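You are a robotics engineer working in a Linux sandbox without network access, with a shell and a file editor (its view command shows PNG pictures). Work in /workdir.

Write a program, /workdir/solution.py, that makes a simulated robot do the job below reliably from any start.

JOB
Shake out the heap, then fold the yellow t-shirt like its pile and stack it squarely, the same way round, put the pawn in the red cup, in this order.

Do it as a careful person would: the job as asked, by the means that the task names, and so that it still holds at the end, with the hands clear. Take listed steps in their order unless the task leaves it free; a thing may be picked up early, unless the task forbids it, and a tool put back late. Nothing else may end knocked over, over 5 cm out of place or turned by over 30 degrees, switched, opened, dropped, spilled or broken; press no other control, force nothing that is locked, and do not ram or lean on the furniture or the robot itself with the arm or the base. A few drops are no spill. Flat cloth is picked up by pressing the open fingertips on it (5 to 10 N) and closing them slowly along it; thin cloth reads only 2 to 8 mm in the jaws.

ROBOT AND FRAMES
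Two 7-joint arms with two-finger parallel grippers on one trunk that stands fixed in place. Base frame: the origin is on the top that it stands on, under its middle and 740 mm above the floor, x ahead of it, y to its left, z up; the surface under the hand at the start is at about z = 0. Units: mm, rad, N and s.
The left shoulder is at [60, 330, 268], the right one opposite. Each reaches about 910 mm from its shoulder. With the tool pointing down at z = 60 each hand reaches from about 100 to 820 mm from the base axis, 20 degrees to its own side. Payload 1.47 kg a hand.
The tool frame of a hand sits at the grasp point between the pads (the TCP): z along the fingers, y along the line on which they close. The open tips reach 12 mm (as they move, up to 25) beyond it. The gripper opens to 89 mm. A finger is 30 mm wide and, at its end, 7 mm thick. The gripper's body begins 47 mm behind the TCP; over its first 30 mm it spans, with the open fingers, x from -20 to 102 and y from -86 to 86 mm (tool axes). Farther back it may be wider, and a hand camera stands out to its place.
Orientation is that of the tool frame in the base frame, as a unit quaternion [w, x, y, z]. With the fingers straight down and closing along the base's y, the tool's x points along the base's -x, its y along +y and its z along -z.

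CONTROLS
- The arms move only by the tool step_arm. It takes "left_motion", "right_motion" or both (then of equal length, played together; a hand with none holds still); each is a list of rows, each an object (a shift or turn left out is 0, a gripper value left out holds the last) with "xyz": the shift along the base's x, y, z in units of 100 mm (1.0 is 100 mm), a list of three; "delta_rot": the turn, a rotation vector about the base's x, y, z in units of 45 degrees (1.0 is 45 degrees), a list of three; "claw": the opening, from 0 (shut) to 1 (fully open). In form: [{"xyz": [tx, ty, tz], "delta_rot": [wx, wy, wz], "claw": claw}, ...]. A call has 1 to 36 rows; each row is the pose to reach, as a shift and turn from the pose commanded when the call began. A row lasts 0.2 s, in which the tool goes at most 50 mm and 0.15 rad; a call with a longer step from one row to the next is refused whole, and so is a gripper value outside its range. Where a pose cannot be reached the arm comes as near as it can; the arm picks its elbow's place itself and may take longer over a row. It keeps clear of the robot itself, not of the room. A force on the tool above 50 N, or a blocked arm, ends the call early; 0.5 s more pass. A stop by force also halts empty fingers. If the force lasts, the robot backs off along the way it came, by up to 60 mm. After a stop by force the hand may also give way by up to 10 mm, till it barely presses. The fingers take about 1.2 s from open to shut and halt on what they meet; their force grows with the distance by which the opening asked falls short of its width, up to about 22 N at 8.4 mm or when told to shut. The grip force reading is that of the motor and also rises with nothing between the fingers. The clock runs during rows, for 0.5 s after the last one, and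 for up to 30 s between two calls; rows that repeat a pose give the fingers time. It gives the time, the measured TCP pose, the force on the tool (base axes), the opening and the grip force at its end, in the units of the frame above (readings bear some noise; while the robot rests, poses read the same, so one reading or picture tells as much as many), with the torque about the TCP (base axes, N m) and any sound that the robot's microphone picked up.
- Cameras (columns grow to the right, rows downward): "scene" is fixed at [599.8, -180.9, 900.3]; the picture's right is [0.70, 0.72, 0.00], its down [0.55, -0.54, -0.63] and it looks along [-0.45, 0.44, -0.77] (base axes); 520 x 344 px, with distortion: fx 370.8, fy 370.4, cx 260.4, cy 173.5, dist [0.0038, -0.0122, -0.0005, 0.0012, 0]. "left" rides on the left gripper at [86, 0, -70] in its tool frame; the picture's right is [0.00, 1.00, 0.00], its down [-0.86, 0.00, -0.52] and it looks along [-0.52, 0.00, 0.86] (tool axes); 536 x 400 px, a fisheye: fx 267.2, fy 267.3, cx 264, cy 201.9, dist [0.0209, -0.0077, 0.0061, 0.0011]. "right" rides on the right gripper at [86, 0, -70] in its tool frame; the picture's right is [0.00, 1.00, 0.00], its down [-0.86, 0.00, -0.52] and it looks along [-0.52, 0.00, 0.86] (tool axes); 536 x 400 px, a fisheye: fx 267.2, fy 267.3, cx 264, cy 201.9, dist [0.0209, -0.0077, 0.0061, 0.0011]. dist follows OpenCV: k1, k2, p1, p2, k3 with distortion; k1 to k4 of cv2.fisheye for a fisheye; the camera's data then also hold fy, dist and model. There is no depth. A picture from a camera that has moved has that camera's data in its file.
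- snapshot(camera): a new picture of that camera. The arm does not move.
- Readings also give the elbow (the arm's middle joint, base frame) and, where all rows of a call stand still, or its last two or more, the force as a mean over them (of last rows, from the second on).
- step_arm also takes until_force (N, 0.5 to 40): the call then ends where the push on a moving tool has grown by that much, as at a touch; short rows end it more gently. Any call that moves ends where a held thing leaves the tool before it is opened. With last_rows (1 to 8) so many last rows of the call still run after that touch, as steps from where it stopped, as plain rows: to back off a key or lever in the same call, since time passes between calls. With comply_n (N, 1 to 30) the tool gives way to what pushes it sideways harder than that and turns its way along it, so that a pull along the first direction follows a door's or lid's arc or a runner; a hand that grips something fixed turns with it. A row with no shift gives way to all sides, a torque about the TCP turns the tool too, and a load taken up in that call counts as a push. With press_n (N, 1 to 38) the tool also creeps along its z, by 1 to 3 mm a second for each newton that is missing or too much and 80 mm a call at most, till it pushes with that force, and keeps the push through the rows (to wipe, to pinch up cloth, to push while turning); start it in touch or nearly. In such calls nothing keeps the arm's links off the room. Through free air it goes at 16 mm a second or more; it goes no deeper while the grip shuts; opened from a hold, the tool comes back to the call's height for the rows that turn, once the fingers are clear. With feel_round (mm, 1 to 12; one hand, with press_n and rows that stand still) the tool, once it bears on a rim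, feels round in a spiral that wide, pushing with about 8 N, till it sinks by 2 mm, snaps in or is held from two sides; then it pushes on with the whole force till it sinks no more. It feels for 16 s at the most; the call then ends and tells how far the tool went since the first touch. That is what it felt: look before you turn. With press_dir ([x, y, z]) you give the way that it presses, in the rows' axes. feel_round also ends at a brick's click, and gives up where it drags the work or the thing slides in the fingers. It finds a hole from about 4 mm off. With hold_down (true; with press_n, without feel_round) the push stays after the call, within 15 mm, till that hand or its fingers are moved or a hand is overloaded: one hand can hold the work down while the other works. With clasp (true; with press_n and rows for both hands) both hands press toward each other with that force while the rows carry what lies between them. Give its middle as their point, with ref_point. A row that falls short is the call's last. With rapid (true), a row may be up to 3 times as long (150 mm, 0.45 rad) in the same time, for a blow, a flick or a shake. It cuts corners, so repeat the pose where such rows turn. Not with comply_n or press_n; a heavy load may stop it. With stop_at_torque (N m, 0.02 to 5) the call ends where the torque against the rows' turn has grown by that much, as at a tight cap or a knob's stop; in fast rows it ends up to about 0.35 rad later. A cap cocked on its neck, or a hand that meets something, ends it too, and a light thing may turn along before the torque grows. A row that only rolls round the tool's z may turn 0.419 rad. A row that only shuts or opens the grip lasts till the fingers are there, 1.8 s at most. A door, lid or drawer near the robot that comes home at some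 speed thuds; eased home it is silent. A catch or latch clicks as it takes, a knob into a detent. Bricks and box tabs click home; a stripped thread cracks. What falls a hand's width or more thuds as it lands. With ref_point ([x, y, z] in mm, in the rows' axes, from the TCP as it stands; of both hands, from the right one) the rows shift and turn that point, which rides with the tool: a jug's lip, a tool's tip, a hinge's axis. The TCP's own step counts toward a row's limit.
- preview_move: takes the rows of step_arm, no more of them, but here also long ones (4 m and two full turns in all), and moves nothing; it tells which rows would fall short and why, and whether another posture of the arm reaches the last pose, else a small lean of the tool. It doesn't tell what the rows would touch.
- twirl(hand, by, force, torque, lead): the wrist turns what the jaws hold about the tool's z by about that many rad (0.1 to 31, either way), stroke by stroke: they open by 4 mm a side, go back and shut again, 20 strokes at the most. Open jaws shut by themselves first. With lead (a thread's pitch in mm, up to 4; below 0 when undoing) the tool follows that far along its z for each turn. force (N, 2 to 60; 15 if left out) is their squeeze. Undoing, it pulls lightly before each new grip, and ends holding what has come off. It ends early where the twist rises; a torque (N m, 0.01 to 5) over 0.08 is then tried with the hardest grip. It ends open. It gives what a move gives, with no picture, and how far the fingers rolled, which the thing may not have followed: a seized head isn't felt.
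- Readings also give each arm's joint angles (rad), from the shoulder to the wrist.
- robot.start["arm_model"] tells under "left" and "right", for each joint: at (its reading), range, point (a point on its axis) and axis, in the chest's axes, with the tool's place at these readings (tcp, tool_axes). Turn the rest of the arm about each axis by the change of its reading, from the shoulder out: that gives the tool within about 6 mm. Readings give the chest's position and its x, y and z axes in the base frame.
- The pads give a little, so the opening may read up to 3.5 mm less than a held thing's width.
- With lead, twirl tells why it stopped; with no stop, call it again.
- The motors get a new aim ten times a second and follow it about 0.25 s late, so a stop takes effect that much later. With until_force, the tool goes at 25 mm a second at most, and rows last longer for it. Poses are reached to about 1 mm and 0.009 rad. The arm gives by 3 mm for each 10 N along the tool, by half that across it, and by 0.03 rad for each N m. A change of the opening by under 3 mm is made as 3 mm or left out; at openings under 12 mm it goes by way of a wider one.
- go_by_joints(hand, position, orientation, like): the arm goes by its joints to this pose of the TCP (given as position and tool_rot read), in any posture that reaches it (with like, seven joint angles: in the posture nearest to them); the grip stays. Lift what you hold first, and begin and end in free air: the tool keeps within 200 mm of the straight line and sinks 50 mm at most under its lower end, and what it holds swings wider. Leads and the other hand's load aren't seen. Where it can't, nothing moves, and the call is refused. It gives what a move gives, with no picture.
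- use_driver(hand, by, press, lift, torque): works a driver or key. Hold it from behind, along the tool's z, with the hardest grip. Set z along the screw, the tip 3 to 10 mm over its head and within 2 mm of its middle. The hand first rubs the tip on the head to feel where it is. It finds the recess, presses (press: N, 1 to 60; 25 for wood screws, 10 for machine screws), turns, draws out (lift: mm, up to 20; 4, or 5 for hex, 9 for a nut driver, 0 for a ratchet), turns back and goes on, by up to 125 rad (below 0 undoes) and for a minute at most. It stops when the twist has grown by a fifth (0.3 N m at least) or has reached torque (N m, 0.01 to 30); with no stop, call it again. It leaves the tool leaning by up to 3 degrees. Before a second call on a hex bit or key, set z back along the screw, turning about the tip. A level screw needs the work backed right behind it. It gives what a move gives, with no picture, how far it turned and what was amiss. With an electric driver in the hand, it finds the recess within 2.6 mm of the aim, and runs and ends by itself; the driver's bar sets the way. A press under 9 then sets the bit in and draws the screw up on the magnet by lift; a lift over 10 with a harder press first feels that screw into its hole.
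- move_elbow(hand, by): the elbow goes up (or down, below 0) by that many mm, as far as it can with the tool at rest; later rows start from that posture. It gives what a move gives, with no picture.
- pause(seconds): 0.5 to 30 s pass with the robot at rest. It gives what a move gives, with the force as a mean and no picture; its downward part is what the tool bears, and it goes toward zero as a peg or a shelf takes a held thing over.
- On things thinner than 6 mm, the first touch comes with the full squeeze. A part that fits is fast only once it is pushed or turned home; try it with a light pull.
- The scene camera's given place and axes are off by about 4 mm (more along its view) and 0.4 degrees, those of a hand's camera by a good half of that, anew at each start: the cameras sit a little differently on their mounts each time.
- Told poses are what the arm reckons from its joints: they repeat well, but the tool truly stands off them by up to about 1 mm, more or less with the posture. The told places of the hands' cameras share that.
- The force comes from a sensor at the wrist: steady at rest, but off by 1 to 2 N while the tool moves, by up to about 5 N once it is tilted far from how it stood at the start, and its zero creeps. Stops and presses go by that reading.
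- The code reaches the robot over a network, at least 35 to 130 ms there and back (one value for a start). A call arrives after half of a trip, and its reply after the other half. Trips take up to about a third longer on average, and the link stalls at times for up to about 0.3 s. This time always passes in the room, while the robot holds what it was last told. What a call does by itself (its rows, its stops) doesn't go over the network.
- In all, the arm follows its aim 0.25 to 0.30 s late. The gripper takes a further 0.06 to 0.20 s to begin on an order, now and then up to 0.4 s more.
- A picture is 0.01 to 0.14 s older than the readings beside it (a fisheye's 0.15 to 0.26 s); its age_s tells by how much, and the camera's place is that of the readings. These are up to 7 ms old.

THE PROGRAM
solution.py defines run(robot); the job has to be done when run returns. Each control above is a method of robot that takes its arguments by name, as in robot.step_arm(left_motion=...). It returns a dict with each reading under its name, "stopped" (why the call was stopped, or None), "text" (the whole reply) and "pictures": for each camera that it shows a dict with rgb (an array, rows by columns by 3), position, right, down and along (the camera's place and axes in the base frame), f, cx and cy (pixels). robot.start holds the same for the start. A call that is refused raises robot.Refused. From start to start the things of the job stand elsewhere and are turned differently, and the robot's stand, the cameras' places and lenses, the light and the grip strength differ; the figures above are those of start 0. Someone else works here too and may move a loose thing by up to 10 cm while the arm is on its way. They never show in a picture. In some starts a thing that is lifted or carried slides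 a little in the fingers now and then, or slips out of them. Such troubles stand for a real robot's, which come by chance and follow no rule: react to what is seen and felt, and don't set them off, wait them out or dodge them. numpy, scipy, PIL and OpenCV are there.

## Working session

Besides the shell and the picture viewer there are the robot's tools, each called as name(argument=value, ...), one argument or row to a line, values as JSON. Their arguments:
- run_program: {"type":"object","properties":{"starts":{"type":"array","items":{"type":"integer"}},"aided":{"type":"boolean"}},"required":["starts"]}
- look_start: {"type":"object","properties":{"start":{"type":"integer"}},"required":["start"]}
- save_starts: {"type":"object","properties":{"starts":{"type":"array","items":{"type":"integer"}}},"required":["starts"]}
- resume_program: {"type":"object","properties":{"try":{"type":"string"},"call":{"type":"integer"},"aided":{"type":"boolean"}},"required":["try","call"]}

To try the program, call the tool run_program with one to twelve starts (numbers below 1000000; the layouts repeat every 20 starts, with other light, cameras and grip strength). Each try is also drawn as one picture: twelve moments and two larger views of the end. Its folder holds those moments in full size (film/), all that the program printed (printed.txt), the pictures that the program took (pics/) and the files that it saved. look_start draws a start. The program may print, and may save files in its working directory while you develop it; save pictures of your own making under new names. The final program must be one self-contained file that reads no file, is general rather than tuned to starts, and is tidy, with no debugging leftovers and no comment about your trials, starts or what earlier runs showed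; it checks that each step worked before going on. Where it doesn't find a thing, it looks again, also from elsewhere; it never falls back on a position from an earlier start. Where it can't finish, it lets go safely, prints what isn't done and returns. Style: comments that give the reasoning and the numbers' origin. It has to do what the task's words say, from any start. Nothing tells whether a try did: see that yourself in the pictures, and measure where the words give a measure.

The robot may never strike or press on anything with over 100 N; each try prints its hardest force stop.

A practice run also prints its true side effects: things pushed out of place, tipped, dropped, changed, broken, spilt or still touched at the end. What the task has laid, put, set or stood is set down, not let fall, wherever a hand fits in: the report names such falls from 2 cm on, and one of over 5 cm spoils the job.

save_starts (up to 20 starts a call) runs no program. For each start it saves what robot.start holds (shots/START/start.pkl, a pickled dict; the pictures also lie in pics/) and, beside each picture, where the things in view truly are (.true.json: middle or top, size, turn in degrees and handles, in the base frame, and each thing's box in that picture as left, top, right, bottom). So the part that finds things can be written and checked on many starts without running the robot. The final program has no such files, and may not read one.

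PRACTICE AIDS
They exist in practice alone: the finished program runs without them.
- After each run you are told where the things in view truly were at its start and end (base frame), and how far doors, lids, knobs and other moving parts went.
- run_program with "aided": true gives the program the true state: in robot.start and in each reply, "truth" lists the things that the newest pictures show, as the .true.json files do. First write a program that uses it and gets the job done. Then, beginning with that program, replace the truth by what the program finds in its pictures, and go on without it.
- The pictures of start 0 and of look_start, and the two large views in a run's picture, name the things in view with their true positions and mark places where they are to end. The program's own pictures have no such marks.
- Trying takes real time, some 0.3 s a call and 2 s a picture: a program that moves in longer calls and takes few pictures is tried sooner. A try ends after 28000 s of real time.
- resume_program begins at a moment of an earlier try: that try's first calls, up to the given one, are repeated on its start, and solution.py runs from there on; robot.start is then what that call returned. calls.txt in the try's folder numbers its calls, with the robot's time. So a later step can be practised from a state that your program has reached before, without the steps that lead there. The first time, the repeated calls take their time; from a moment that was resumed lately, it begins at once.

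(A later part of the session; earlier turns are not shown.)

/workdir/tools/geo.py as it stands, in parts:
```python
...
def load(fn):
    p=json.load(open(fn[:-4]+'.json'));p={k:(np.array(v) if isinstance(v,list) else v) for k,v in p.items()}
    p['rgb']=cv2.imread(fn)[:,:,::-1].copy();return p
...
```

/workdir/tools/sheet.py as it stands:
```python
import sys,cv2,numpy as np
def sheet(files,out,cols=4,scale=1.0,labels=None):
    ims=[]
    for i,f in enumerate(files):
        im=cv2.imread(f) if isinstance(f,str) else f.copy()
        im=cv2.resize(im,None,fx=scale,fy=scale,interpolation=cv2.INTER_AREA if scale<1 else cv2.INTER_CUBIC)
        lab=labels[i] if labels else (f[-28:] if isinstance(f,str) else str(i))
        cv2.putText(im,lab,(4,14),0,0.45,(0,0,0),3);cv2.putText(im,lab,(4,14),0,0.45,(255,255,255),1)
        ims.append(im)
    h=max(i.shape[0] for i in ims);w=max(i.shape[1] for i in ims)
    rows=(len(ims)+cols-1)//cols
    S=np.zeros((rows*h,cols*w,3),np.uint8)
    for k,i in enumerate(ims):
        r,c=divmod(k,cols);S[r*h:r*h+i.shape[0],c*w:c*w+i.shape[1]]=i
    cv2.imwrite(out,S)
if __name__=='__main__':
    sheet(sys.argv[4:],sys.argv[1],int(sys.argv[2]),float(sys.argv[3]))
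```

```bash
cd /workdir; cat dev/e6.py; cat dev/c1.py; cat dev/c3.py; cat tools/mk.py tools/last.sh tools/orth.py
```

```text
def fold_point(b,h,fr,side,u,v,line,V,opening):
    """carry the cloth at (u,v) over the line u=line on that side"""
    P=fr.at(side*u,v);r=u-line;Q=fr.at(side*(line-r+4),v);inw=-side*fr.u
    p=b.stance(h,[P,Q],fr.a+90)
    ok=b.pinch({h:p},{h:inw},opening)
    p=b.now(h);way=[]
    for t in np.radians([35,70,105,140,180]):
        q=moved(p,fr.at(side*(line+2+(r-2)*np.cos(t)),v),max(p[2],6)+V['k']*r*np.sin(t)+8*t/np.pi)
        way.append(q)
    b.go('fold',step=18,**{h:way})
    q=b.now(h)
    b.go('open',claw=30,step=[10,12,40],**{h:[moved(q,q[:2]),moved(q,q[:2]+inw*V['sweep'],dz=3),moved(q,q[:2]+inw*V['sweep'],dz=50)]})
def pair(b,fr,uv,end,inset,half=66,tilt=0):
    T={}
    for side in (1,-1):
        v0=(end*uv[np.abs(uv[:,0]-side*half)<10,1]).max();h='left' if side*fr.u[1]>0 else 'right'
        p=pose(fr.at(side*half,end*(v0-inset)),0,-90 if h=='left' else 90,15,heading(-side*fr.u))
        p[3]+=wrap(fr.a,90);p[4:]-=end*fr.v*tilt;T[h]=p
    return T
def run(robot):
    b=Bot(robot);s=start_no(robot);true_pile(b);pl=b.pile
    base=dict(order='hs',k=.9,sweep=30,op=30,half='hem',carry='one',hemv=60,line=85,tilt=0,cop=30,cin=22,lay=0,press=7,ctilt=0)
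    V={**base,**{0:dict(lay=35),3:dict(half='collar',lay=35),1:dict(order='sh',cop=45,cin=35),5:dict(carry='two',tilt=15),7:dict(carry='strip'),8:dict(half='collar',order='sh'),10:dict(carry='open2',ctilt=25,cop=45,cin=30,press=10),
       12:dict(tilt=15,order='sh'),13:dict(half='collar',carry='two'),17:dict(carry='open1',ctilt=35,cop=55,cin=35,tilt=-15)}[s]}
    log('START',s,V)
    c=aided_flat(b)
    m=shirt_mask(b,look(b,'flat',c));fr,e=fit_shirt(m);log('fit',fr.o,fr.a,e.mean())
    for side in (1,-1):
        for part in V['order']:
            uv=fr.uv(GRID[m])*[side,1]
            v0={'s':265,'h':V['hemv'],'m':150}[part]
            u=uv[np.abs(uv[:,1]-v0)<12,0].max()
            log(part,side,'u',u)
            if u>V['line']+12: fold_point(b,'right',fr,side,u-V['op']+8,v0,V['line'],V,V['op'])
            m=shirt_mask(b,look(b,f'side{part}',c,330))
    end=-1 if V['half']=='hem' and V['carry']!='strip' else 1
    T=pair(b,fr,fr.uv(GRID[m]),end,22 if end<0 else 28,tilt=V['tilt'])
    b.pinch(T,{h:-end*fr.v for h in HANDS},30 if end<0 else 36,z=8,press=V['press'])
    def at(T,v,z,sg,lean=0):
        o={}
        for h in T:
            side=0 if len(T)==1 else (1 if h=='left' else -1)
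            p=b.now(h);p[3]+=wrap(pl.a-fr.a,90);p[4:]=-15*side*pl.u-sg*pl.v*lean
            if len(T)==1: p[3]=pl.a+90
            o[h]=moved(p,pl.at(side*66,sg*v),z)
        return o
    if V['carry']=='strip':
        b.go('lift',step=35,**{h:[moved(b.now(h),b.now(h)[:2]-fr.v*d,z) for d,z in((50,150),(160,300),(260,420))] for h in T})
        b.snap('scene','hang')
        b.go('place',step=30,**ways(*[at(T,v,z,-1) for v,z in((95,430),(95,395),(20,350),(-60,270),(-85,215),(-10,190),(50,130),(75,62))]))
        let_go(b)
    else:
        way={h:[] for h in HANDS}
        for t in np.radians([30,60,90,120,150,180]):
            for h in HANDS:
                p=b.now(h);r=(180 if end<0 else 188)-fr.uv(p)[1]
                q=moved(p,p[:2]+fr.v*r*(1-np.cos(t)),p[2]+.85*abs(r)*np.sin(t)+14*t/np.pi);q[4:]+=end*fr.v*V['tilt']*t/np.pi;way[h].append(q)
        b.go('half',step=35,**way)
        b.go('open',claw=30,step=[10,12,40],**{h:[b.now(h),moved(b.now(h),b.now(h)[:2]-end*fr.v*20,dz=3),moved(b.now(h),b.now(h)[:2]-end*fr.v*20,dz=60)] for h in HANDS})
        c=fr.at(0,183-end*95);m=shirt_mask(b,look(b,'packet',c,300))
        uv=fr.uv(GRID[m]);lo,hi=np.percentile(uv,0.5,0),np.percentile(uv,99.5,0);log('packet',hi-lo)
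        fr=Frame(fr.at(*(lo+hi)/2),fr.a);uv=fr.uv(GRID[m])
        if V['carry'].startswith('open'): end=-end
        if V['carry'] in('one','open1'):
            v0=(end*uv[np.abs(uv[:,0])<10,1]).max()
            p=pose(fr.at(0,end*(v0-V['cin'])),0,fr.a-90);p[4:]-=end*fr.v*V['ctilt'];T={'right':p}
        else: T=pair(b,fr,uv,end,V['cin'],tilt=V['ctilt'])
        b.pinch(T,{h:-end*fr.v for h in T},V['cop'],z=14+V['cop']/2*np.sin(np.radians(V['ctilt'])),press=V['press'])
        def upright(h,d,z):
            p=moved(b.now(h),b.now(h)[:2]-end*fr.v*d,z);p[4:]-=fr.v*(p[4:]@fr.v);return p
        b.go('lift',step=30,**{h:[upright(h,45,110),upright(h,110,250)] for h in T})
        b.snap('scene','hang')
        sg=-1 if V['carry']=='one' else 1 if V['carry']=='open1' else 1 if (V['carry']=='two') else -1
        if V['carry']=='open1': b.go('turn',right=pose(b.now('right'),250,pl.a+90))
        if len(T)==1: b.swing("left",pose([520,330+max(0,pl.o[1]-110)],330,-10))
        b.go('place',step=[35,25,25,25,25],**ways(*[at(T,v,z,sg,V['lay']*k) for v,z,k in((-95,260,0),(-80,205,0),(-5,165,.3),(50,115,.7),(78,55,1))]))
        b.go('open',claw=30,step=[10,12,40],**{h:[b.now(h),moved(b.now(h),b.now(h)[:2]+sg*pl.v*20,dz=5),moved(b.now(h),b.now(h)[:2]+sg*pl.v*20,dz=60)] for h in T})
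    b.go('up',**{h:b.by(h,dz=100) for h in T})
    if len(T)>1: b.swing("left",pose([520,330+max(0,pl.o[1]-110)],330,-10))
    b.go('clear',right=pose(pl.o-[30,0],280,0,10),claw=89);b.snap('right','placed');b.snap('scene','end')
def packet(b,c,name):
    m=shirt_mask(b,look(b,name,np.array(c),300))
    (cx,cy),(w,h),a=cv2.minAreaRect(GRID[m].astype(np.float32));fr=Frame([cx,cy],wrap(a,45));log('packet',fr.o,fr.a,w,h)
    return fr,fr.uv(GRID[m])
def slide(b,c,to,turn):
    p=pose(c,14,azimuth('right',c)-turn/2)
    b.swing('right',moved(p,z=120))
    b.go('over',right=[moved(p,z=40),p],claw=89,step=[40,15]);b.play({'right':[(b.now('right'),89)]*2},'press',press_n=4)
    p=b.now('right');n=int(max(abs(turn)/8,norm(to-c)/10))+1
    b.play({'right':[(p+np.r_[to-c,0,turn,0,0]*k,89) for k in np.linspace(0,1,n+1)[1:]]},'spin',press_n=4)
def hand(fr,h,v,z,tilt,V,half=68):
    side=1 if h=='left' else -1
    p=pose(fr.at(side*half,v),z,fr.a+V['yaw'][h]);p[4:]=tilt*fr.v-side*V['in'][h]*fr.u
    return p
def run(robot):
    b=Bot(robot);pl=Frame([350,10],-9);log(V)
    b.pile_mask=region(pl.at(np.array([-125,110,110,-125]),np.array([-120,-120,120,120])))
    fr,uv=packet(b,[530,-275],'packet')
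    slide(b,fr.o,np.array([525,-255.]),-195)
    fr,uv=packet(b,[530,-275],'spun')
    t=np.radians(V['tilt']);edge={h:uv[np.abs(uv[:,0]-s*68)<12,1].min() for h,s in zip(HANDS,(1,-1))}
    def at(o,adv,dz=0): return {h:hand(fr,h,edge[h]+adv+o/2*np.cos(t),(o/2+7)*np.sin(t)+15*np.sin(np.radians(V['in'][h]))+dz,V['tilt'],V) for h in HANDS}
    o=V['op']
    for h in HANDS[::-1]: b.swing(h,at(o,-10,100)[h])
    b.go('over',claw=o,step=[30,10,8],**ways(at(o,-10,15),at(o,-10),at(o,V['depth'])))
    b.play({h:[(at(k,V['depth'])[h],k) for k in [*np.linspace(o,0,8),0,0]] for h in HANDS},'scoop')
    v0=np.mean(list(edge.values()))+V['depth']
    B=lambda f,v,z,tilt: {h:hand(f,h,v,z,tilt,V,70) for h in HANDS}
    b.go('lift',step=30,**ways(B(fr,v0+25,90,15),B(fr,v0+70,190,0),B(fr,v0+70,270,0)))
    b.snap('scene','hang')
    b.go('place',step=[35,25,25,25,15,10],**ways(*[B(pl,v,z,-V['lay']*k) for v,z,k in V['path']]))
    b.snap('scene','laid')
    P={h:b.now(h) for h in HANDS}
    b.go('open',claw=30,step=[10,12,40],**{h:[moved(p,dz=15*np.sin(np.radians(V['lay']))),moved(p,p[:2]+pl.v*30,dz=22),moved(p,p[:2]+pl.v*30,dz=100)] for h,p in P.items()})
    b.swing('left',pose([520,330],330,-10))
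    b.go('clear',right=pose(pl.o-[30,0],280,0,10),claw=89);b.snap('right','placed')
    b.swing('right',pose(pl.at(-200,0),60,pl.a+90,50));b.snap('right','side')
PATH=((-100,270,1),(-85,205,1),(-10,165,1),(45,115,1),(70,70,1),(80,56,1))
V={'tilt':25,'op':50,'depth':20,'lay':40,'path':PATH,'yaw':{'left':-90,'right':-90},'in':{'left':15,'right':15}}
def packet(b,c,name):
    m=shirt_mask(b,look(b,name,np.array(c),260))
    (cx,cy),(w,h),a=cv2.minAreaRect(GRID[m].astype(np.float32));fr=Frame([cx,cy],wrap(a,45));log('packet',fr.o,fr.a,w,h)
    return fr,fr.uv(GRID[m])
def slide(b,c,to,turn,N,yaw,rate):
    p=pose(c,14,yaw)
    b.swing('right',moved(p,z=100))
    b.go('over',right=[moved(p,z=40),p],claw=89,step=[40,15]);b.play({'right':[(b.now('right'),89)]*4},'press',press_n=N)
    p=b.now('right');n=int(max(abs(turn)/rate,norm(to-c)/10))+1
    b.play({'right':[(p+np.r_[to-c,0,turn,0,0]*k,89) for k in np.linspace(0,1,n+1)[1:]]},'spin',press_n=N)
def run(robot):
    b=Bot(robot);pl=Frame([350,10],-9)
    b.pile_mask=region(pl.at(np.array([-125,110,110,-125]),np.array([-120,-120,120,120])))
    fr,uv=packet(b,[530,-275],'packet')
    slide(b,fr.o,fr.o-[60,0],0,10,0,8);fr,uv=packet(b,[490,-275],'slid')
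    slide(b,fr.o,fr.o,-90,12,fr.a,8);fr,uv=packet(b,[490,-275],'a')
    slide(b,fr.o,fr.o,-90,12,fr.a+90,22);fr,uv=packet(b,[490,-275],'b')
    slide(b,fr.o,fr.o,-90,2,fr.a,8);fr,uv=packet(b,[490,-275],'c')
    slide(b,fr.o,fr.o,-90,25,fr.a+90,8);fr,uv=packet(b,[490,-275],'d')
# usage: mk.py files...  -> solution.py, with a table that tells the start number from the hand's first pose (practice only)
import sys,pickle
K={tuple(pickle.load(open(f'shots/{s}/start.pkl','rb'))['right_position']):s for s in range(20)}
src=''.join(open(f).read()+'\n' for f in sys.argv[1:])
src+=f'''
def start_no(robot):
    K={K!r}
    p=np.array(robot.start['right_position'])
    return K[min(K,key=lambda k:np.linalg.norm(p-k))]
'''
open('solution.py','w').write(src)
cd /workdir; date; d=$(ls -d runs/* | tail -1); python3 tools/lg.py "$1" $d/log.txt; python3 tools/sheet.py view/a.png ${2:-3} ${3:-1.0} $d/v*.png
# usage: orth.py out cols res half files...   top-down views around the shirt, with the true corners
import sys;sys.path.insert(0,'/workdir/tools')
from geo import *;from sheet import sheet
def one(f,res,half,centre=None):
    p=load(f);t=p.get('truth')
    c=np.array(t['centre'][:2]) if t else (np.array([400,-250]) if centre is None else centre)
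    x0,x1,y0,y1=[int(v) for v in (c[0]-half,c[0]+half,c[1]-half,c[1]+half)]
    im=grid(ortho(p,x0,x1,y0,y1,res,5),x0,x1,y0,y1,res)[:,:,::-1].copy()
    if t:
        for k,q in enumerate(t['own_corners']+[t['neck']]):
            cv2.circle(im,(int((y1-q[1])/res),int((x1-q[0])/res)),3,[(255,0,255),(255,0,255),(255,255,0),(255,255,0),(0,255,0)][k],1)
    return im
if __name__=='__main__':
    fs=sys.argv[5:]
    sheet([one(f,float(sys.argv[3]),int(sys.argv[4])) for f in fs],sys.argv[1],int(sys.argv[2]),1.0,[f.replace('runs/','')[:-4] for f in fs])
```

```bash
cd /workdir; ls start0/pics shots/10 shots/10/pics; cat shots/10/pics/000_scene.true.json | head -c 5000; ls runs | tr '\n' ' '; cat tools/geo.py tools/lg.py tools/fk.py
```

```text
shots/10:
pics
start.pkl

shots/10/pics:
000_left.json
000_left.png
000_left.true.json
000_right.json
000_right.png
000_right.true.json
000_scene.json
000_scene.png
000_scene.true.json

start0/pics:
000_left.json
000_left.png
000_right.json
000_right.png
000_scene.json
000_scene.png
{"time_s": 0.0, "things": [{"name": "yellow t-shirt", "centre": [319.0, -237.0, 35.0], "corners": [[414.0, -197.0, 2.0], [248.0, -165.0, 7.0], [221.0, -281.0, 3.0], [363.0, -341.0, 4.0]], "top_z": 121.0, "own_corners": [[418.0, -219.0, 2.0], [331.0, -200.0, 2.0], [241.0, -174.0, 6.0], [357.0, -329.0, 1.0]], "lies_open": 0.22, "neck": [223.0, -274.0, 8.0], "box": [250, 258, 364, 349]}, {"name": "pawn", "centre": [170.0, 366.0, 23.0], "size": [24.0, 24.0, 46.0], "yaw": -97.0, "tilt": 0, "foot_top_z": [0.0, 46.0], "box": [195, 138, 204, 155]}, {"name": "red cup", "centre": [354.0, 343.0, 29.0], "size": [92.0, 90.0, 58.0], "yaw": -96.0, "tilt": 0, "foot_top_z": [0.0, 58.0], "box": [247, 126, 278, 157]}, {"name": "folded yellow t-shirt", "centre": [350.0, 10.0,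 30.0], "size": [180.0, 199.0, 20.0], "yaw": -99.0, "tilt": 0, "foot_top_z": [20.0, 41.0], "box": [245, 194, 333, 244]}, {"name": "folded yellow t-shirt", "centre": [342.0, 4.0, 10.0], "size": [180.0, 199.0, 20.0], "yaw": -101.0, "tilt": 0, "foot_top_z": [-2.0, 22.0], "box": [243, 213, 329, 255]}]}002_start1 003_start3 004_start1 004_start3 004_start4 004_start5 004_start7 004_start9 005_start0 005_start1 005_start2 005_start3 005_start4 005_start6 006_start0 006_start1 006_start12 006_start15 006_start16 006_start2 006_start3 006_start4 006_start5 006_start6 006_start7 006_start9 007_start0 007_start1 007_start10 007_start12 007_start13 007_start17 007_start2 007_start3 007_start4 007_start5 007_start7 007_start8 008_start0 008_start1 008_start10 008_start12 008_start13 008_start17 008_start3 008_start5 008_start7 008_start8 009_start10 010_start10 011_start10 012_start10 013_start10 import json,cv2,numpy as np
def load(fn):
    p=json.load(open(fn[:-4]+'.json'));p={k:(np.array(v) if isinstance(v,list) else v) for k,v in p.items()}
    p['rgb']=cv2.imread(fn)[:,:,::-1].copy();return p
def project(p,X):
    X=np.asarray(X,float);d=X-p['position']
    x,y,z=d@p['right'],d@p['down'],d@p['along']
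    k=p['dist']
    if p['model']=='fisheye':
        r=np.hypot(x,y)+1e-9;t=np.arctan2(r,z);t2=t*t
        s=t*(1+t2*(k[0]+t2*(k[1]+t2*(k[2]+t2*k[3]))))/r
        u,v=x*s,y*s;ok=t<1.25
    else:
        zz=np.maximum(z,1e-3);a,b=x/zz,y/zz;r2=a*a+b*b;g=1+r2*(k[0]+r2*(k[1]+r2*k[4]))
        u=a*g+2*k[2]*a*b+k[3]*(r2+2*a*a);v=b*g+k[2]*(r2+2*b*b)+2*k[3]*a*b;ok=(z>0)&(r2<2)
    return np.stack([np.where(ok,p['f']*u+p['cx'],-1e3),np.where(ok,p['fy']*v+p['cy'],-1e3)],-1)
def ortho(p,x0=-100,x1=900,y0=-800,y1=800,res=2,z=0):
    # up = +x, left = +y
    xs=np.arange(x1,x0,-res);ys=np.arange(y1,y0,-res)
    X,Y=np.meshgrid(xs,ys,indexing='ij')
    uv=project(p,np.stack([X,Y,np.full(X.shape,z)],-1)).astype(np.float32)
    return cv2.remap(p['rgb'],uv[...,0],uv[...,1],cv2.INTER_CUBIC)
def grid(im,x0=-100,x1=900,y0=-800,y1=800,res=2,step=100):
    im=im.copy()
    for x in range(int(np.ceil(x0/step)*step),x1+1,step):
        for y in range(int(np.ceil(y0/step)*step),y1+1,step):
            c=(int((y1-y)/res),int((x1-x)/res));cv2.drawMarker(im,c,(0,0,255),cv2.MARKER_CROSS,5)
        cv2.putText(im,str(x),(0,int((x1-x)/res)+4),0,0.35,(0,0,255))
    for y in range(int(np.ceil(y0/step)*step),y1+1,step): cv2.putText(im,str(y),(int((y1-y)/res)-10,10),0,0.35,(0,0,255))
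    return im
import sys,re
# compact log: lg.py pattern files
pat=sys.argv[1]
for f in sys.argv[2:]:
    print('==',f.split('/')[1])
    for l in open(f):
        if re.search(pat,l):
            l=re.sub(r' q=\[[^\]]*\]','',l);l=re.sub(r' r=\d+','',l).replace(', ',',').strip()
            print(l[:230])
import pickle,numpy as np
from scipy.spatial.transform import Rotation as Rot
M=pickle.load(open('/workdir/shots/1/start.pkl','rb'))['arm_model']
def fk(h,q):
    m=M[h];P=np.array(m['point']+[m['tcp']],float);A=np.array(m['axis'],float)
    for i in range(7):
        R=Rot.from_rotvec(A[i]*(q[i]-m['at'][i]));P[i+1:]=R.apply(P[i+1:]-P[i])+P[i]
        if i<6: A[i+1:]=R.apply(A[i+1:])
    return P+[0,0,268]
```

View /workdir/start0/pics/000_scene.png

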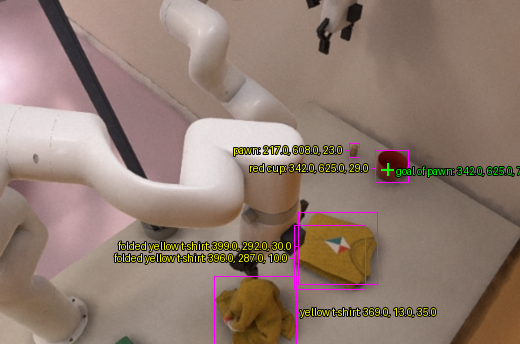

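```bash
cd /workdir; ls runs/008_start10 runs/011_start10 runs/012_start10 | head -80; python3 tools/sheet.py view/a.png 3 1.0 runs/008_start10/v*flat.png runs/008_start10/v*packet.png runs/008_start10/v*side*.png; cat runs/008_start10/calls.txt | head -80
```

```text
runs/008_start10:
calls.txt
film
film.png
log.txt
pics
printed.txt
solution.py
v013_sleeves.json
v013_sleeves.png
v021_flat.json
v021_flat.png
v028_sideh.json
v028_sideh.png
v035_sides.json
v035_sides.png
v042_sideh.json
v042_sideh.png
v049_sides.json
v049_sides.png
v057_packet.json
v057_packet.png
v061_hang.json
v061_hang.png
v067_placed.json
v067_placed.png
v068_end.json
v068_end.png

runs/011_start10:
calls.txt
film
film.png
log.txt
pics
printed.txt
solution.py
v002_packet.json
v002_packet.png
v009_spun.json
v009_spun.png
v015_hang.json
v015_hang.png
v017_laid.json
v017_laid.png
v021_placed.json
v021_placed.png
v023_side.json
v023_side.png

runs/012_start10:
calls.txt
film
film.png
log.txt
pics
printed.txt
solution.py
1 2.2 s step_arm
2 4.4 s step_arm
3 8.2 s step_arm
4 15.4 s step_arm
5 17.0 s step_arm
6 21.6 s step_arm
7 24.8 s step_arm
8 30.9 s step_arm
9 32.3 s step_arm
10 34.3 s step_arm
11 37.9 s go_by_joints
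12 40.3 s step_arm
13 40.3 s snapshot
14 43.8 s step_arm
15 45.9 s step_arm
16 51.9 s step_arm
17 53.4 s step_arm
18 54.6 s step_arm
19 56.3 s go_by_joints
20 59.4 s step_arm
21 59.4 s snapshot
22 62.4 s step_arm
23 63.9 s step_arm
24 66.5 s step_arm
25 68.9 s step_arm
26 69.9 s step_arm
27 71.9 s step_arm
28 71.9 s snapshot
29 74.8 s step_arm
30 76.4 s step_arm
31 79.8 s step_arm
32 82.2 s step_arm
33 83.2 s step_arm
34 85.0 s step_arm
35 85.0 s snapshot
36 87.7 s step_arm
37 89.3 s step_arm
38 91.9 s step_arm
39 94.4 s step_arm
40 95.4 s step_arm
41 97.2 s step_arm
42 97.2 s snapshot
43 100.1 s step_arm
44 101.7 s step_arm
45 104.3 s step_arm
46 106.5 s step_arm
47 107.5 s step_arm
48 109.3 s step_arm
49 109.3 s snapshot
50 113.0 s step_arm
51 115.2 s step_arm
52 119.4 s step_arm
53 121.0 s step_arm
54 122.2 s step_arm
55 125.1 s go_by_joints
56 128.1 s step_arm
57 128.2 s snapshot
58 131.9 s step_arm
59 133.5 s step_arm
60 136.1 s step_arm
61 136.2 s snapshot
62 141.0 s step_arm
63 143.2 s step_arm
64 145.2 s step_arm
65 147.4 s go_by_joints
66 149.6 s step_arm
67 149.6 s snapshot
68 149.7 s snapshot
```

View /workdir/view/a.png

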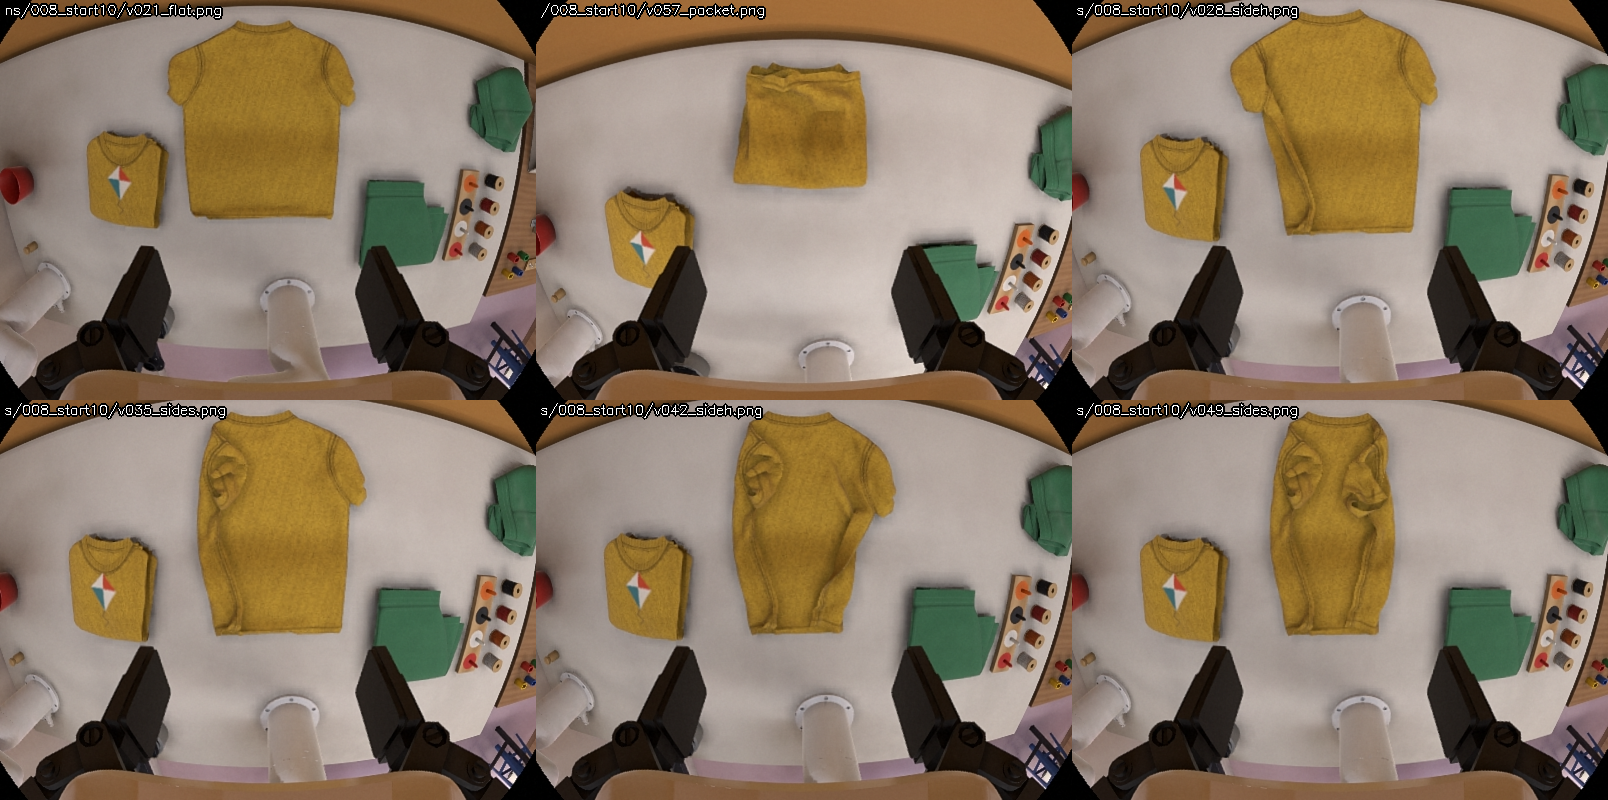

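```bash
cd /workdir; cat dev/e3.py dev/e4.py; ls runs/005_start*/v*.png runs/006_start*/v*.png runs/007_start*/v*.png | sed 's/runs\///' | awk -F/ '{a[$1]=a[$1]" "$2} END{for(k in a) print k,a[k]}' | sed 's/.png//g' | sort; python3 - <<'E'
import pickle,numpy as np
for s in range(20):
    d=pickle.load(open(f'shots/{s}/start.pkl','rb'));print(s,d['left_position'],d['right_position'],d['left_tool_rot'],d['right_tool_rot'])
E
```

```text
def run(robot):
    b=Bot(robot);s=start_no(robot);log('START',s)
    heap=b.shirt();c=np.array(heap['centre'])[:2]
    b.home()
    tipsxy=sorted([np.array(p[:2]) for p in heap['own_corners'][2:]],key=lambda p:-p[1])
    op,rows={0:(35,4),6:(25,1),3:(35,1),4:(45,2),1:(25,2),2:(35,2),16:(20,1),9:(30,1)}[s]
    T={}
    for h,p in zip(HANDS,tipsxy):
        d=(p-c)/np.linalg.norm(p-c);az=azimuth(h,p)
        yaw=az+(70 if h=='left' else -70)*0
        T[h]=pose(p-d*14,0,{'left':0,'right':-70}[h])
    for h in HANDS:
        b.pinch({h:T[h]},op,rows=rows)
        if h=='left': b.go('up',left=b.by(h,0,20,30))
    mid=np.array([430,c[1]-10])
    def both(x,z,half,lean=15): return dict(left=pose([x,mid[1]+half],z,0,lean,-90),right=pose([x,mid[1]-half],z,0,lean,90))
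    b.go('lift',left=b.by('left',dz=150),right=b.by('right',dz=150))
    b.go('lift',**both(400,430,160))
    for half in (175,185,190,195,200,205):
        r=b.go('stretch',hold=2,**both(400,430,half))
        if r['right_contact_force'][1]-r['left_contact_force'][1]>5: break
    half-=5
    b.snap('scene','hang')
    up,dn=both(400,490,half),both(400,410,half)
    b.play({h:[(up[h],None),(dn[h],None)]*3+[(dn[h],None)] for h in HANDS},'shake',rapid=True)
    b.snap('scene','hang2');b.snap('right','hangr')
    if s in(0,3,1,6):
        w=[both(230,370,half),both(570,45,half)]
    else:
        w=[both(560,370,half),both(260,45,half)]
    b.go('lay',step=[45,35],**{h:[k[h] for k in w] for h in HANDS})
    b.go('open',claw=40,**{h:b.now(h) for h in HANDS})
    b.go('up',**{h:b.by(h,dz=100) for h in HANDS})
    b.go('look',claw=89,left=pose([400,150],350,-30),right=pose([400,mid[1]],420,0,31))
    b.snap('right','flat')
    b.go('look',right=pose([400,mid[1]],300,0,31))
    b.snap('right','flat')
def run(robot):
    b=Bot(robot);s=start_no(robot);log('START',s)
    #        away1 away2 style opening shake
    V={0:(1,0,'drag',30,1),6:(1,1,'drag',30,1),16:(0,1,'drag',20,0),3:(1,0,'fast',30,1),4:(0,0,'fast',20,1),9:(0,1,'swing',30,0),
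       1:(1,0,'swing',20,0),2:(0,1,'long',30,1),5:(1,1,'long',25,0),7:(0,0,'drag',25,0),12:(0,1,'fast',25,0),15:(1,0,'long',25,0)}[s]
    log(V)
    yc=aided_sleeves(b,V[0])
    t=b.shirt();H=sorted([np.array(p[:2]) for p in t['own_corners'][:2]],key=lambda p:-p[1])
    e=(H[0]-H[1])/np.linalg.norm(H[0]-H[1]);n=np.array([e[1],-e[0]]);n*=np.sign(n@(np.array(t['centre'][:2])-H[0]))
    a=heading(e)
    b.pinch({'left':pose(H[0]-e*10+n*10,0,a-180,15),'right':pose(H[1]+e*10+n*10,0,a,0)},V[3],rows=1)
    half=np.linalg.norm(H[0]-H[1])/2-10
    B=lambda x,z,hf=None: both(x,yc,z,hf or half,15,-90,90)
    up={h:b.by(h,dz=120) for h in HANDS}
    b.go('lift',**ways(up,B(400,440)),hold=2)
    if V[4]:
        u,d=B(400,500),B(400,430)
        b.play({h:[(u[h],None),(d[h],None)]*2+[(d[h],None)] for h in HANDS},'shake',rapid=True)
    b.snap('scene','hang')
    sg=1 if V[1] else -1
    X=lambda d: 400+sg*d
    if V[2]=='drag': b.go('lay',**ways(B(X(-180),410),B(X(180),40)),step=[45,35])
    if V[2]=='long': b.go('lay',**ways(B(X(-180),410),B(X(-170),380),B(X(100),100),B(X(200),40)),step=[45,35,35,35])
    if V[2]=='fast':
        b.go('lay',**ways(B(X(-180),410)),hold=2)
        b.go('lay',**ways(B(X(180),45)),step=110,opts=dict(rapid=True),hold=1)
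    if V[2]=='swing':
        b.go('lay',**ways(B(X(150),420)),hold=2)
        b.go('lay',**ways(B(X(-140),380),B(X(180),45)),step=140,opts=dict(rapid=True),hold=1)
    b.go('open',claw=40,**{h:b.now(h) for h in HANDS})
    b.go('up',**{h:b.by(h,dz=100) for h in HANDS})
    look(b,'flat',[400,yc])
005_start0  v016_hang v018_hang2 v019_hangr v024_flat v026_flat
005_start1  v016_hang v018_hang2 v019_hangr v024_flat v026_flat
005_start2  v016_hang v018_hang2 v019_hangr v024_flat v026_flat
005_start3  v016_hang v018_hang2 v019_hangr v024_flat v026_flat
005_start4  v016_hang v018_hang2 v019_hangr v024_flat v026_flat
005_start6  v016_hang v018_hang2 v019_hangr v024_flat v026_flat
006_start0  v012_sleeves v017_hang v022_flat
006_start1  v012_sleeves v016_hang v022_flat
006_start12  v012_sleeves v016_hang v022_flat
006_start15  v012_sleeves v016_hang v021_flat
006_start16  v012_sleeves v016_hang v021_flat
006_start2  v012_sleeves v017_hang v022_flat
006_start3  v012_sleeves v017_hang v023_flat
006_start4  v012_sleeves
006_start5  v012_sleeves v016_hang v021_flat
006_start6  v012_sleeves
006_start7  v012_sleeves v016_hang v021_flat
006_start9  v012_sleeves
007_start0  v011_sleeves v017_flat v023_sides v029_sideh v035_sides v041_sideh v047_packet v048_side v053_spun v057_hang v062_placed v063_end
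007_start1  v011_sleeves v017_flat v019_sides v025_sideh
007_start10  v011_sleeves v017_flat v023_sidem v029_sides v035_sideh v041_sidem v047_sides v049_sideh v055_packet v056_side v060_hang v065_placed v066_end
007_start12  v011_sleeves v017_flat v023_sideh v029_sides v035_sideh v041_sides v047_packet v048_side v053_spun v057_hang v062_placed v063_end
007_start13  v011_sleeves v017_flat v019_sides v025_sideh
007_start17  v011_sleeves v017_flat v023_sidem v029_sides v035_sidem v041_sides v047_packet v048_side v052_hang v057_placed v058_end
007_start2  v011_sleeves v017_flat
007_start3  v011_sleeves v017_flat v023_sideh v029_sides v035_sideh v041_sides v047_packet v048_side v052_hang v057_placed v058_end
007_start4  v011_sleeves v017_flat v019_sideh v021_sides v023_sideh v025_sides v031_packet v032_side v036_hang v041_placed v042_end
007_start5  v011_sleeves v017_flat v019_sides v025_sideh
007_start7  v011_sleeves v017_flat v019_sides v025_sideh
007_start8  v011_sleeves v017_flat v019_sides v025_sideh
0 [66.2, 623.8, 341.1] [390.0, 39.7, 317.5] [0.0, 0.0, 1.0, 0.0] [0.0, 0.002, 1.0, 0.001]
1 [383.0, 260.8, 374.8] [379.3, -94.8, 310.5] [-0.001, 0.0, 1.0, -0.001] [0.0, -0.001, 1.0, 0.0]
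2 [414.8, 204.5, 311.2] [356.8, -162.6, 351.6] [-0.001, 0.001, 1.0, 0.001] [0.0, 0.001, 1.0, -0.001]
3 [415.6, 448.2, 376.5] [461.8, -26.8, 344.0] [0.001, 0.0, 1.0, 0.0] [0.0, 0.0, 1.0, 0.0]
4 [432.6, 313.8, 278.2] [459.7, -48.6, 350.3] [0.0, 0.0, 1.0, 0.0] [0.0, -0.001, 1.0, 0.0]
5 [406.7, 221.6, 278.8] [424.3, -184.2, 301.8] [0.001, 0.001, 1.0, 0.001] [0.001, 0.0, 1.0, 0.0]
6 [66.2, 623.6, 310.7] [462.3, 24.3, 357.4] [0.0, 0.001, 1.0, 0.0] [0.0, 0.001, 1.0, 0.0]
7 [415.1, 205.5, 297.2] [433.3, -162.2, 271.0] [0.0, 0.001, 1.0, 0.001] [-0.001, 0.001, 1.0, 0.0]
8 [392.4, 245.6, 339.3] [384.3, -76.4, 375.9] [0.0, 0.0, 1.0, 0.0] [0.0, 0.002, 1.0, 0.001]
9 [442.3, 419.2, 357.8] [461.5, -34.5, 355.0] [0.0, 0.0, 1.0, 0.0] [0.0, 0.0, 1.0, 0.0]
10 [388.7, 251.2, 367.9] [376.5, -108.9, 337.2] [0.0, 0.0, 1.0, 0.0] [0.0, 0.001, 1.0, 0.0]
11 [399.1, 233.8, 309.6] [366.7, -137.4, 352.1] [0.0, 0.001, 1.0, 0.0] [0.0, 0.0, 1.0, 0.0]
12 [406.1, 222.1, 326.8] [365.9, -139.7, 341.3] [0.0, 0.0, 1.0, 0.0] [0.0, 0.0, 1.0, 0.0]
13 [352.3, 170.3, 351.9] [372.8, -119.0, 298.1] [-0.001, 0.0, 1.0, 0.002] [0.0, 0.0, 1.0, 0.001]
14 [388.4, 251.5, 344.3] [441.6, -138.1, 267.8] [0.0, 0.0, 1.0, 0.0] [0.0, 0.0, 1.0, 0.0]
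15 [418.9, 197.2, 279.9] [362.2, -148.7, 342.7] [0.0, 0.0, 1.0, 0.0] [0.0, 0.0, 1.0, 0.0]
16 [66.8, 624.1, 375.7] [318.8, 33.5, 366.2] [-0.001, 0.002, 1.0, 0.001] [0.0, 0.0, 1.0, 0.0]
17 [393.0, 244.4, 279.0] [374.1, -114.8, 302.2] [0.0, 0.0, 1.0, 0.0] [-0.001, 0.0, 1.0, -0.001]
18 [346.4, 182.1, 370.8] [429.1, -172.5, 299.5] [0.0, 0.0, 1.0, 0.0] [0.0, 0.0, 1.0, 0.0]
19 [441.1, 138.8, 272.1] [405.2, -223.3, 321.8] [-0.001, 0.001, 1.0, -0.001] [0.0, 0.0, 1.0, -0.001]
```

```bash
cd /workdir; python3 tools/sheet.py view/a.png 6 0.55 runs/006_start*/v*sleeves.png runs/008_start*/v*sleeves.png runs/007_start{2,4}/v*sleeves.png; python3 tools/sheet.py view/b.png 5 0.65 runs/008_start{0,1,3,5,8,12,13,17}/v*packet.png runs/008_start{3,5,8,13}/v*placed.png; python3 tools/orth.py view/c.png 4 0.8 150 runs/004_start*/v*.png 2>&1 | tail -1; ls runs/004_start1
```

```text
FileNotFoundError: [Errno 2] No such file or directory: 'runs/004_start*/v*.json'
calls.txt
film
film.png
pics
printed.txt
solution.py
```

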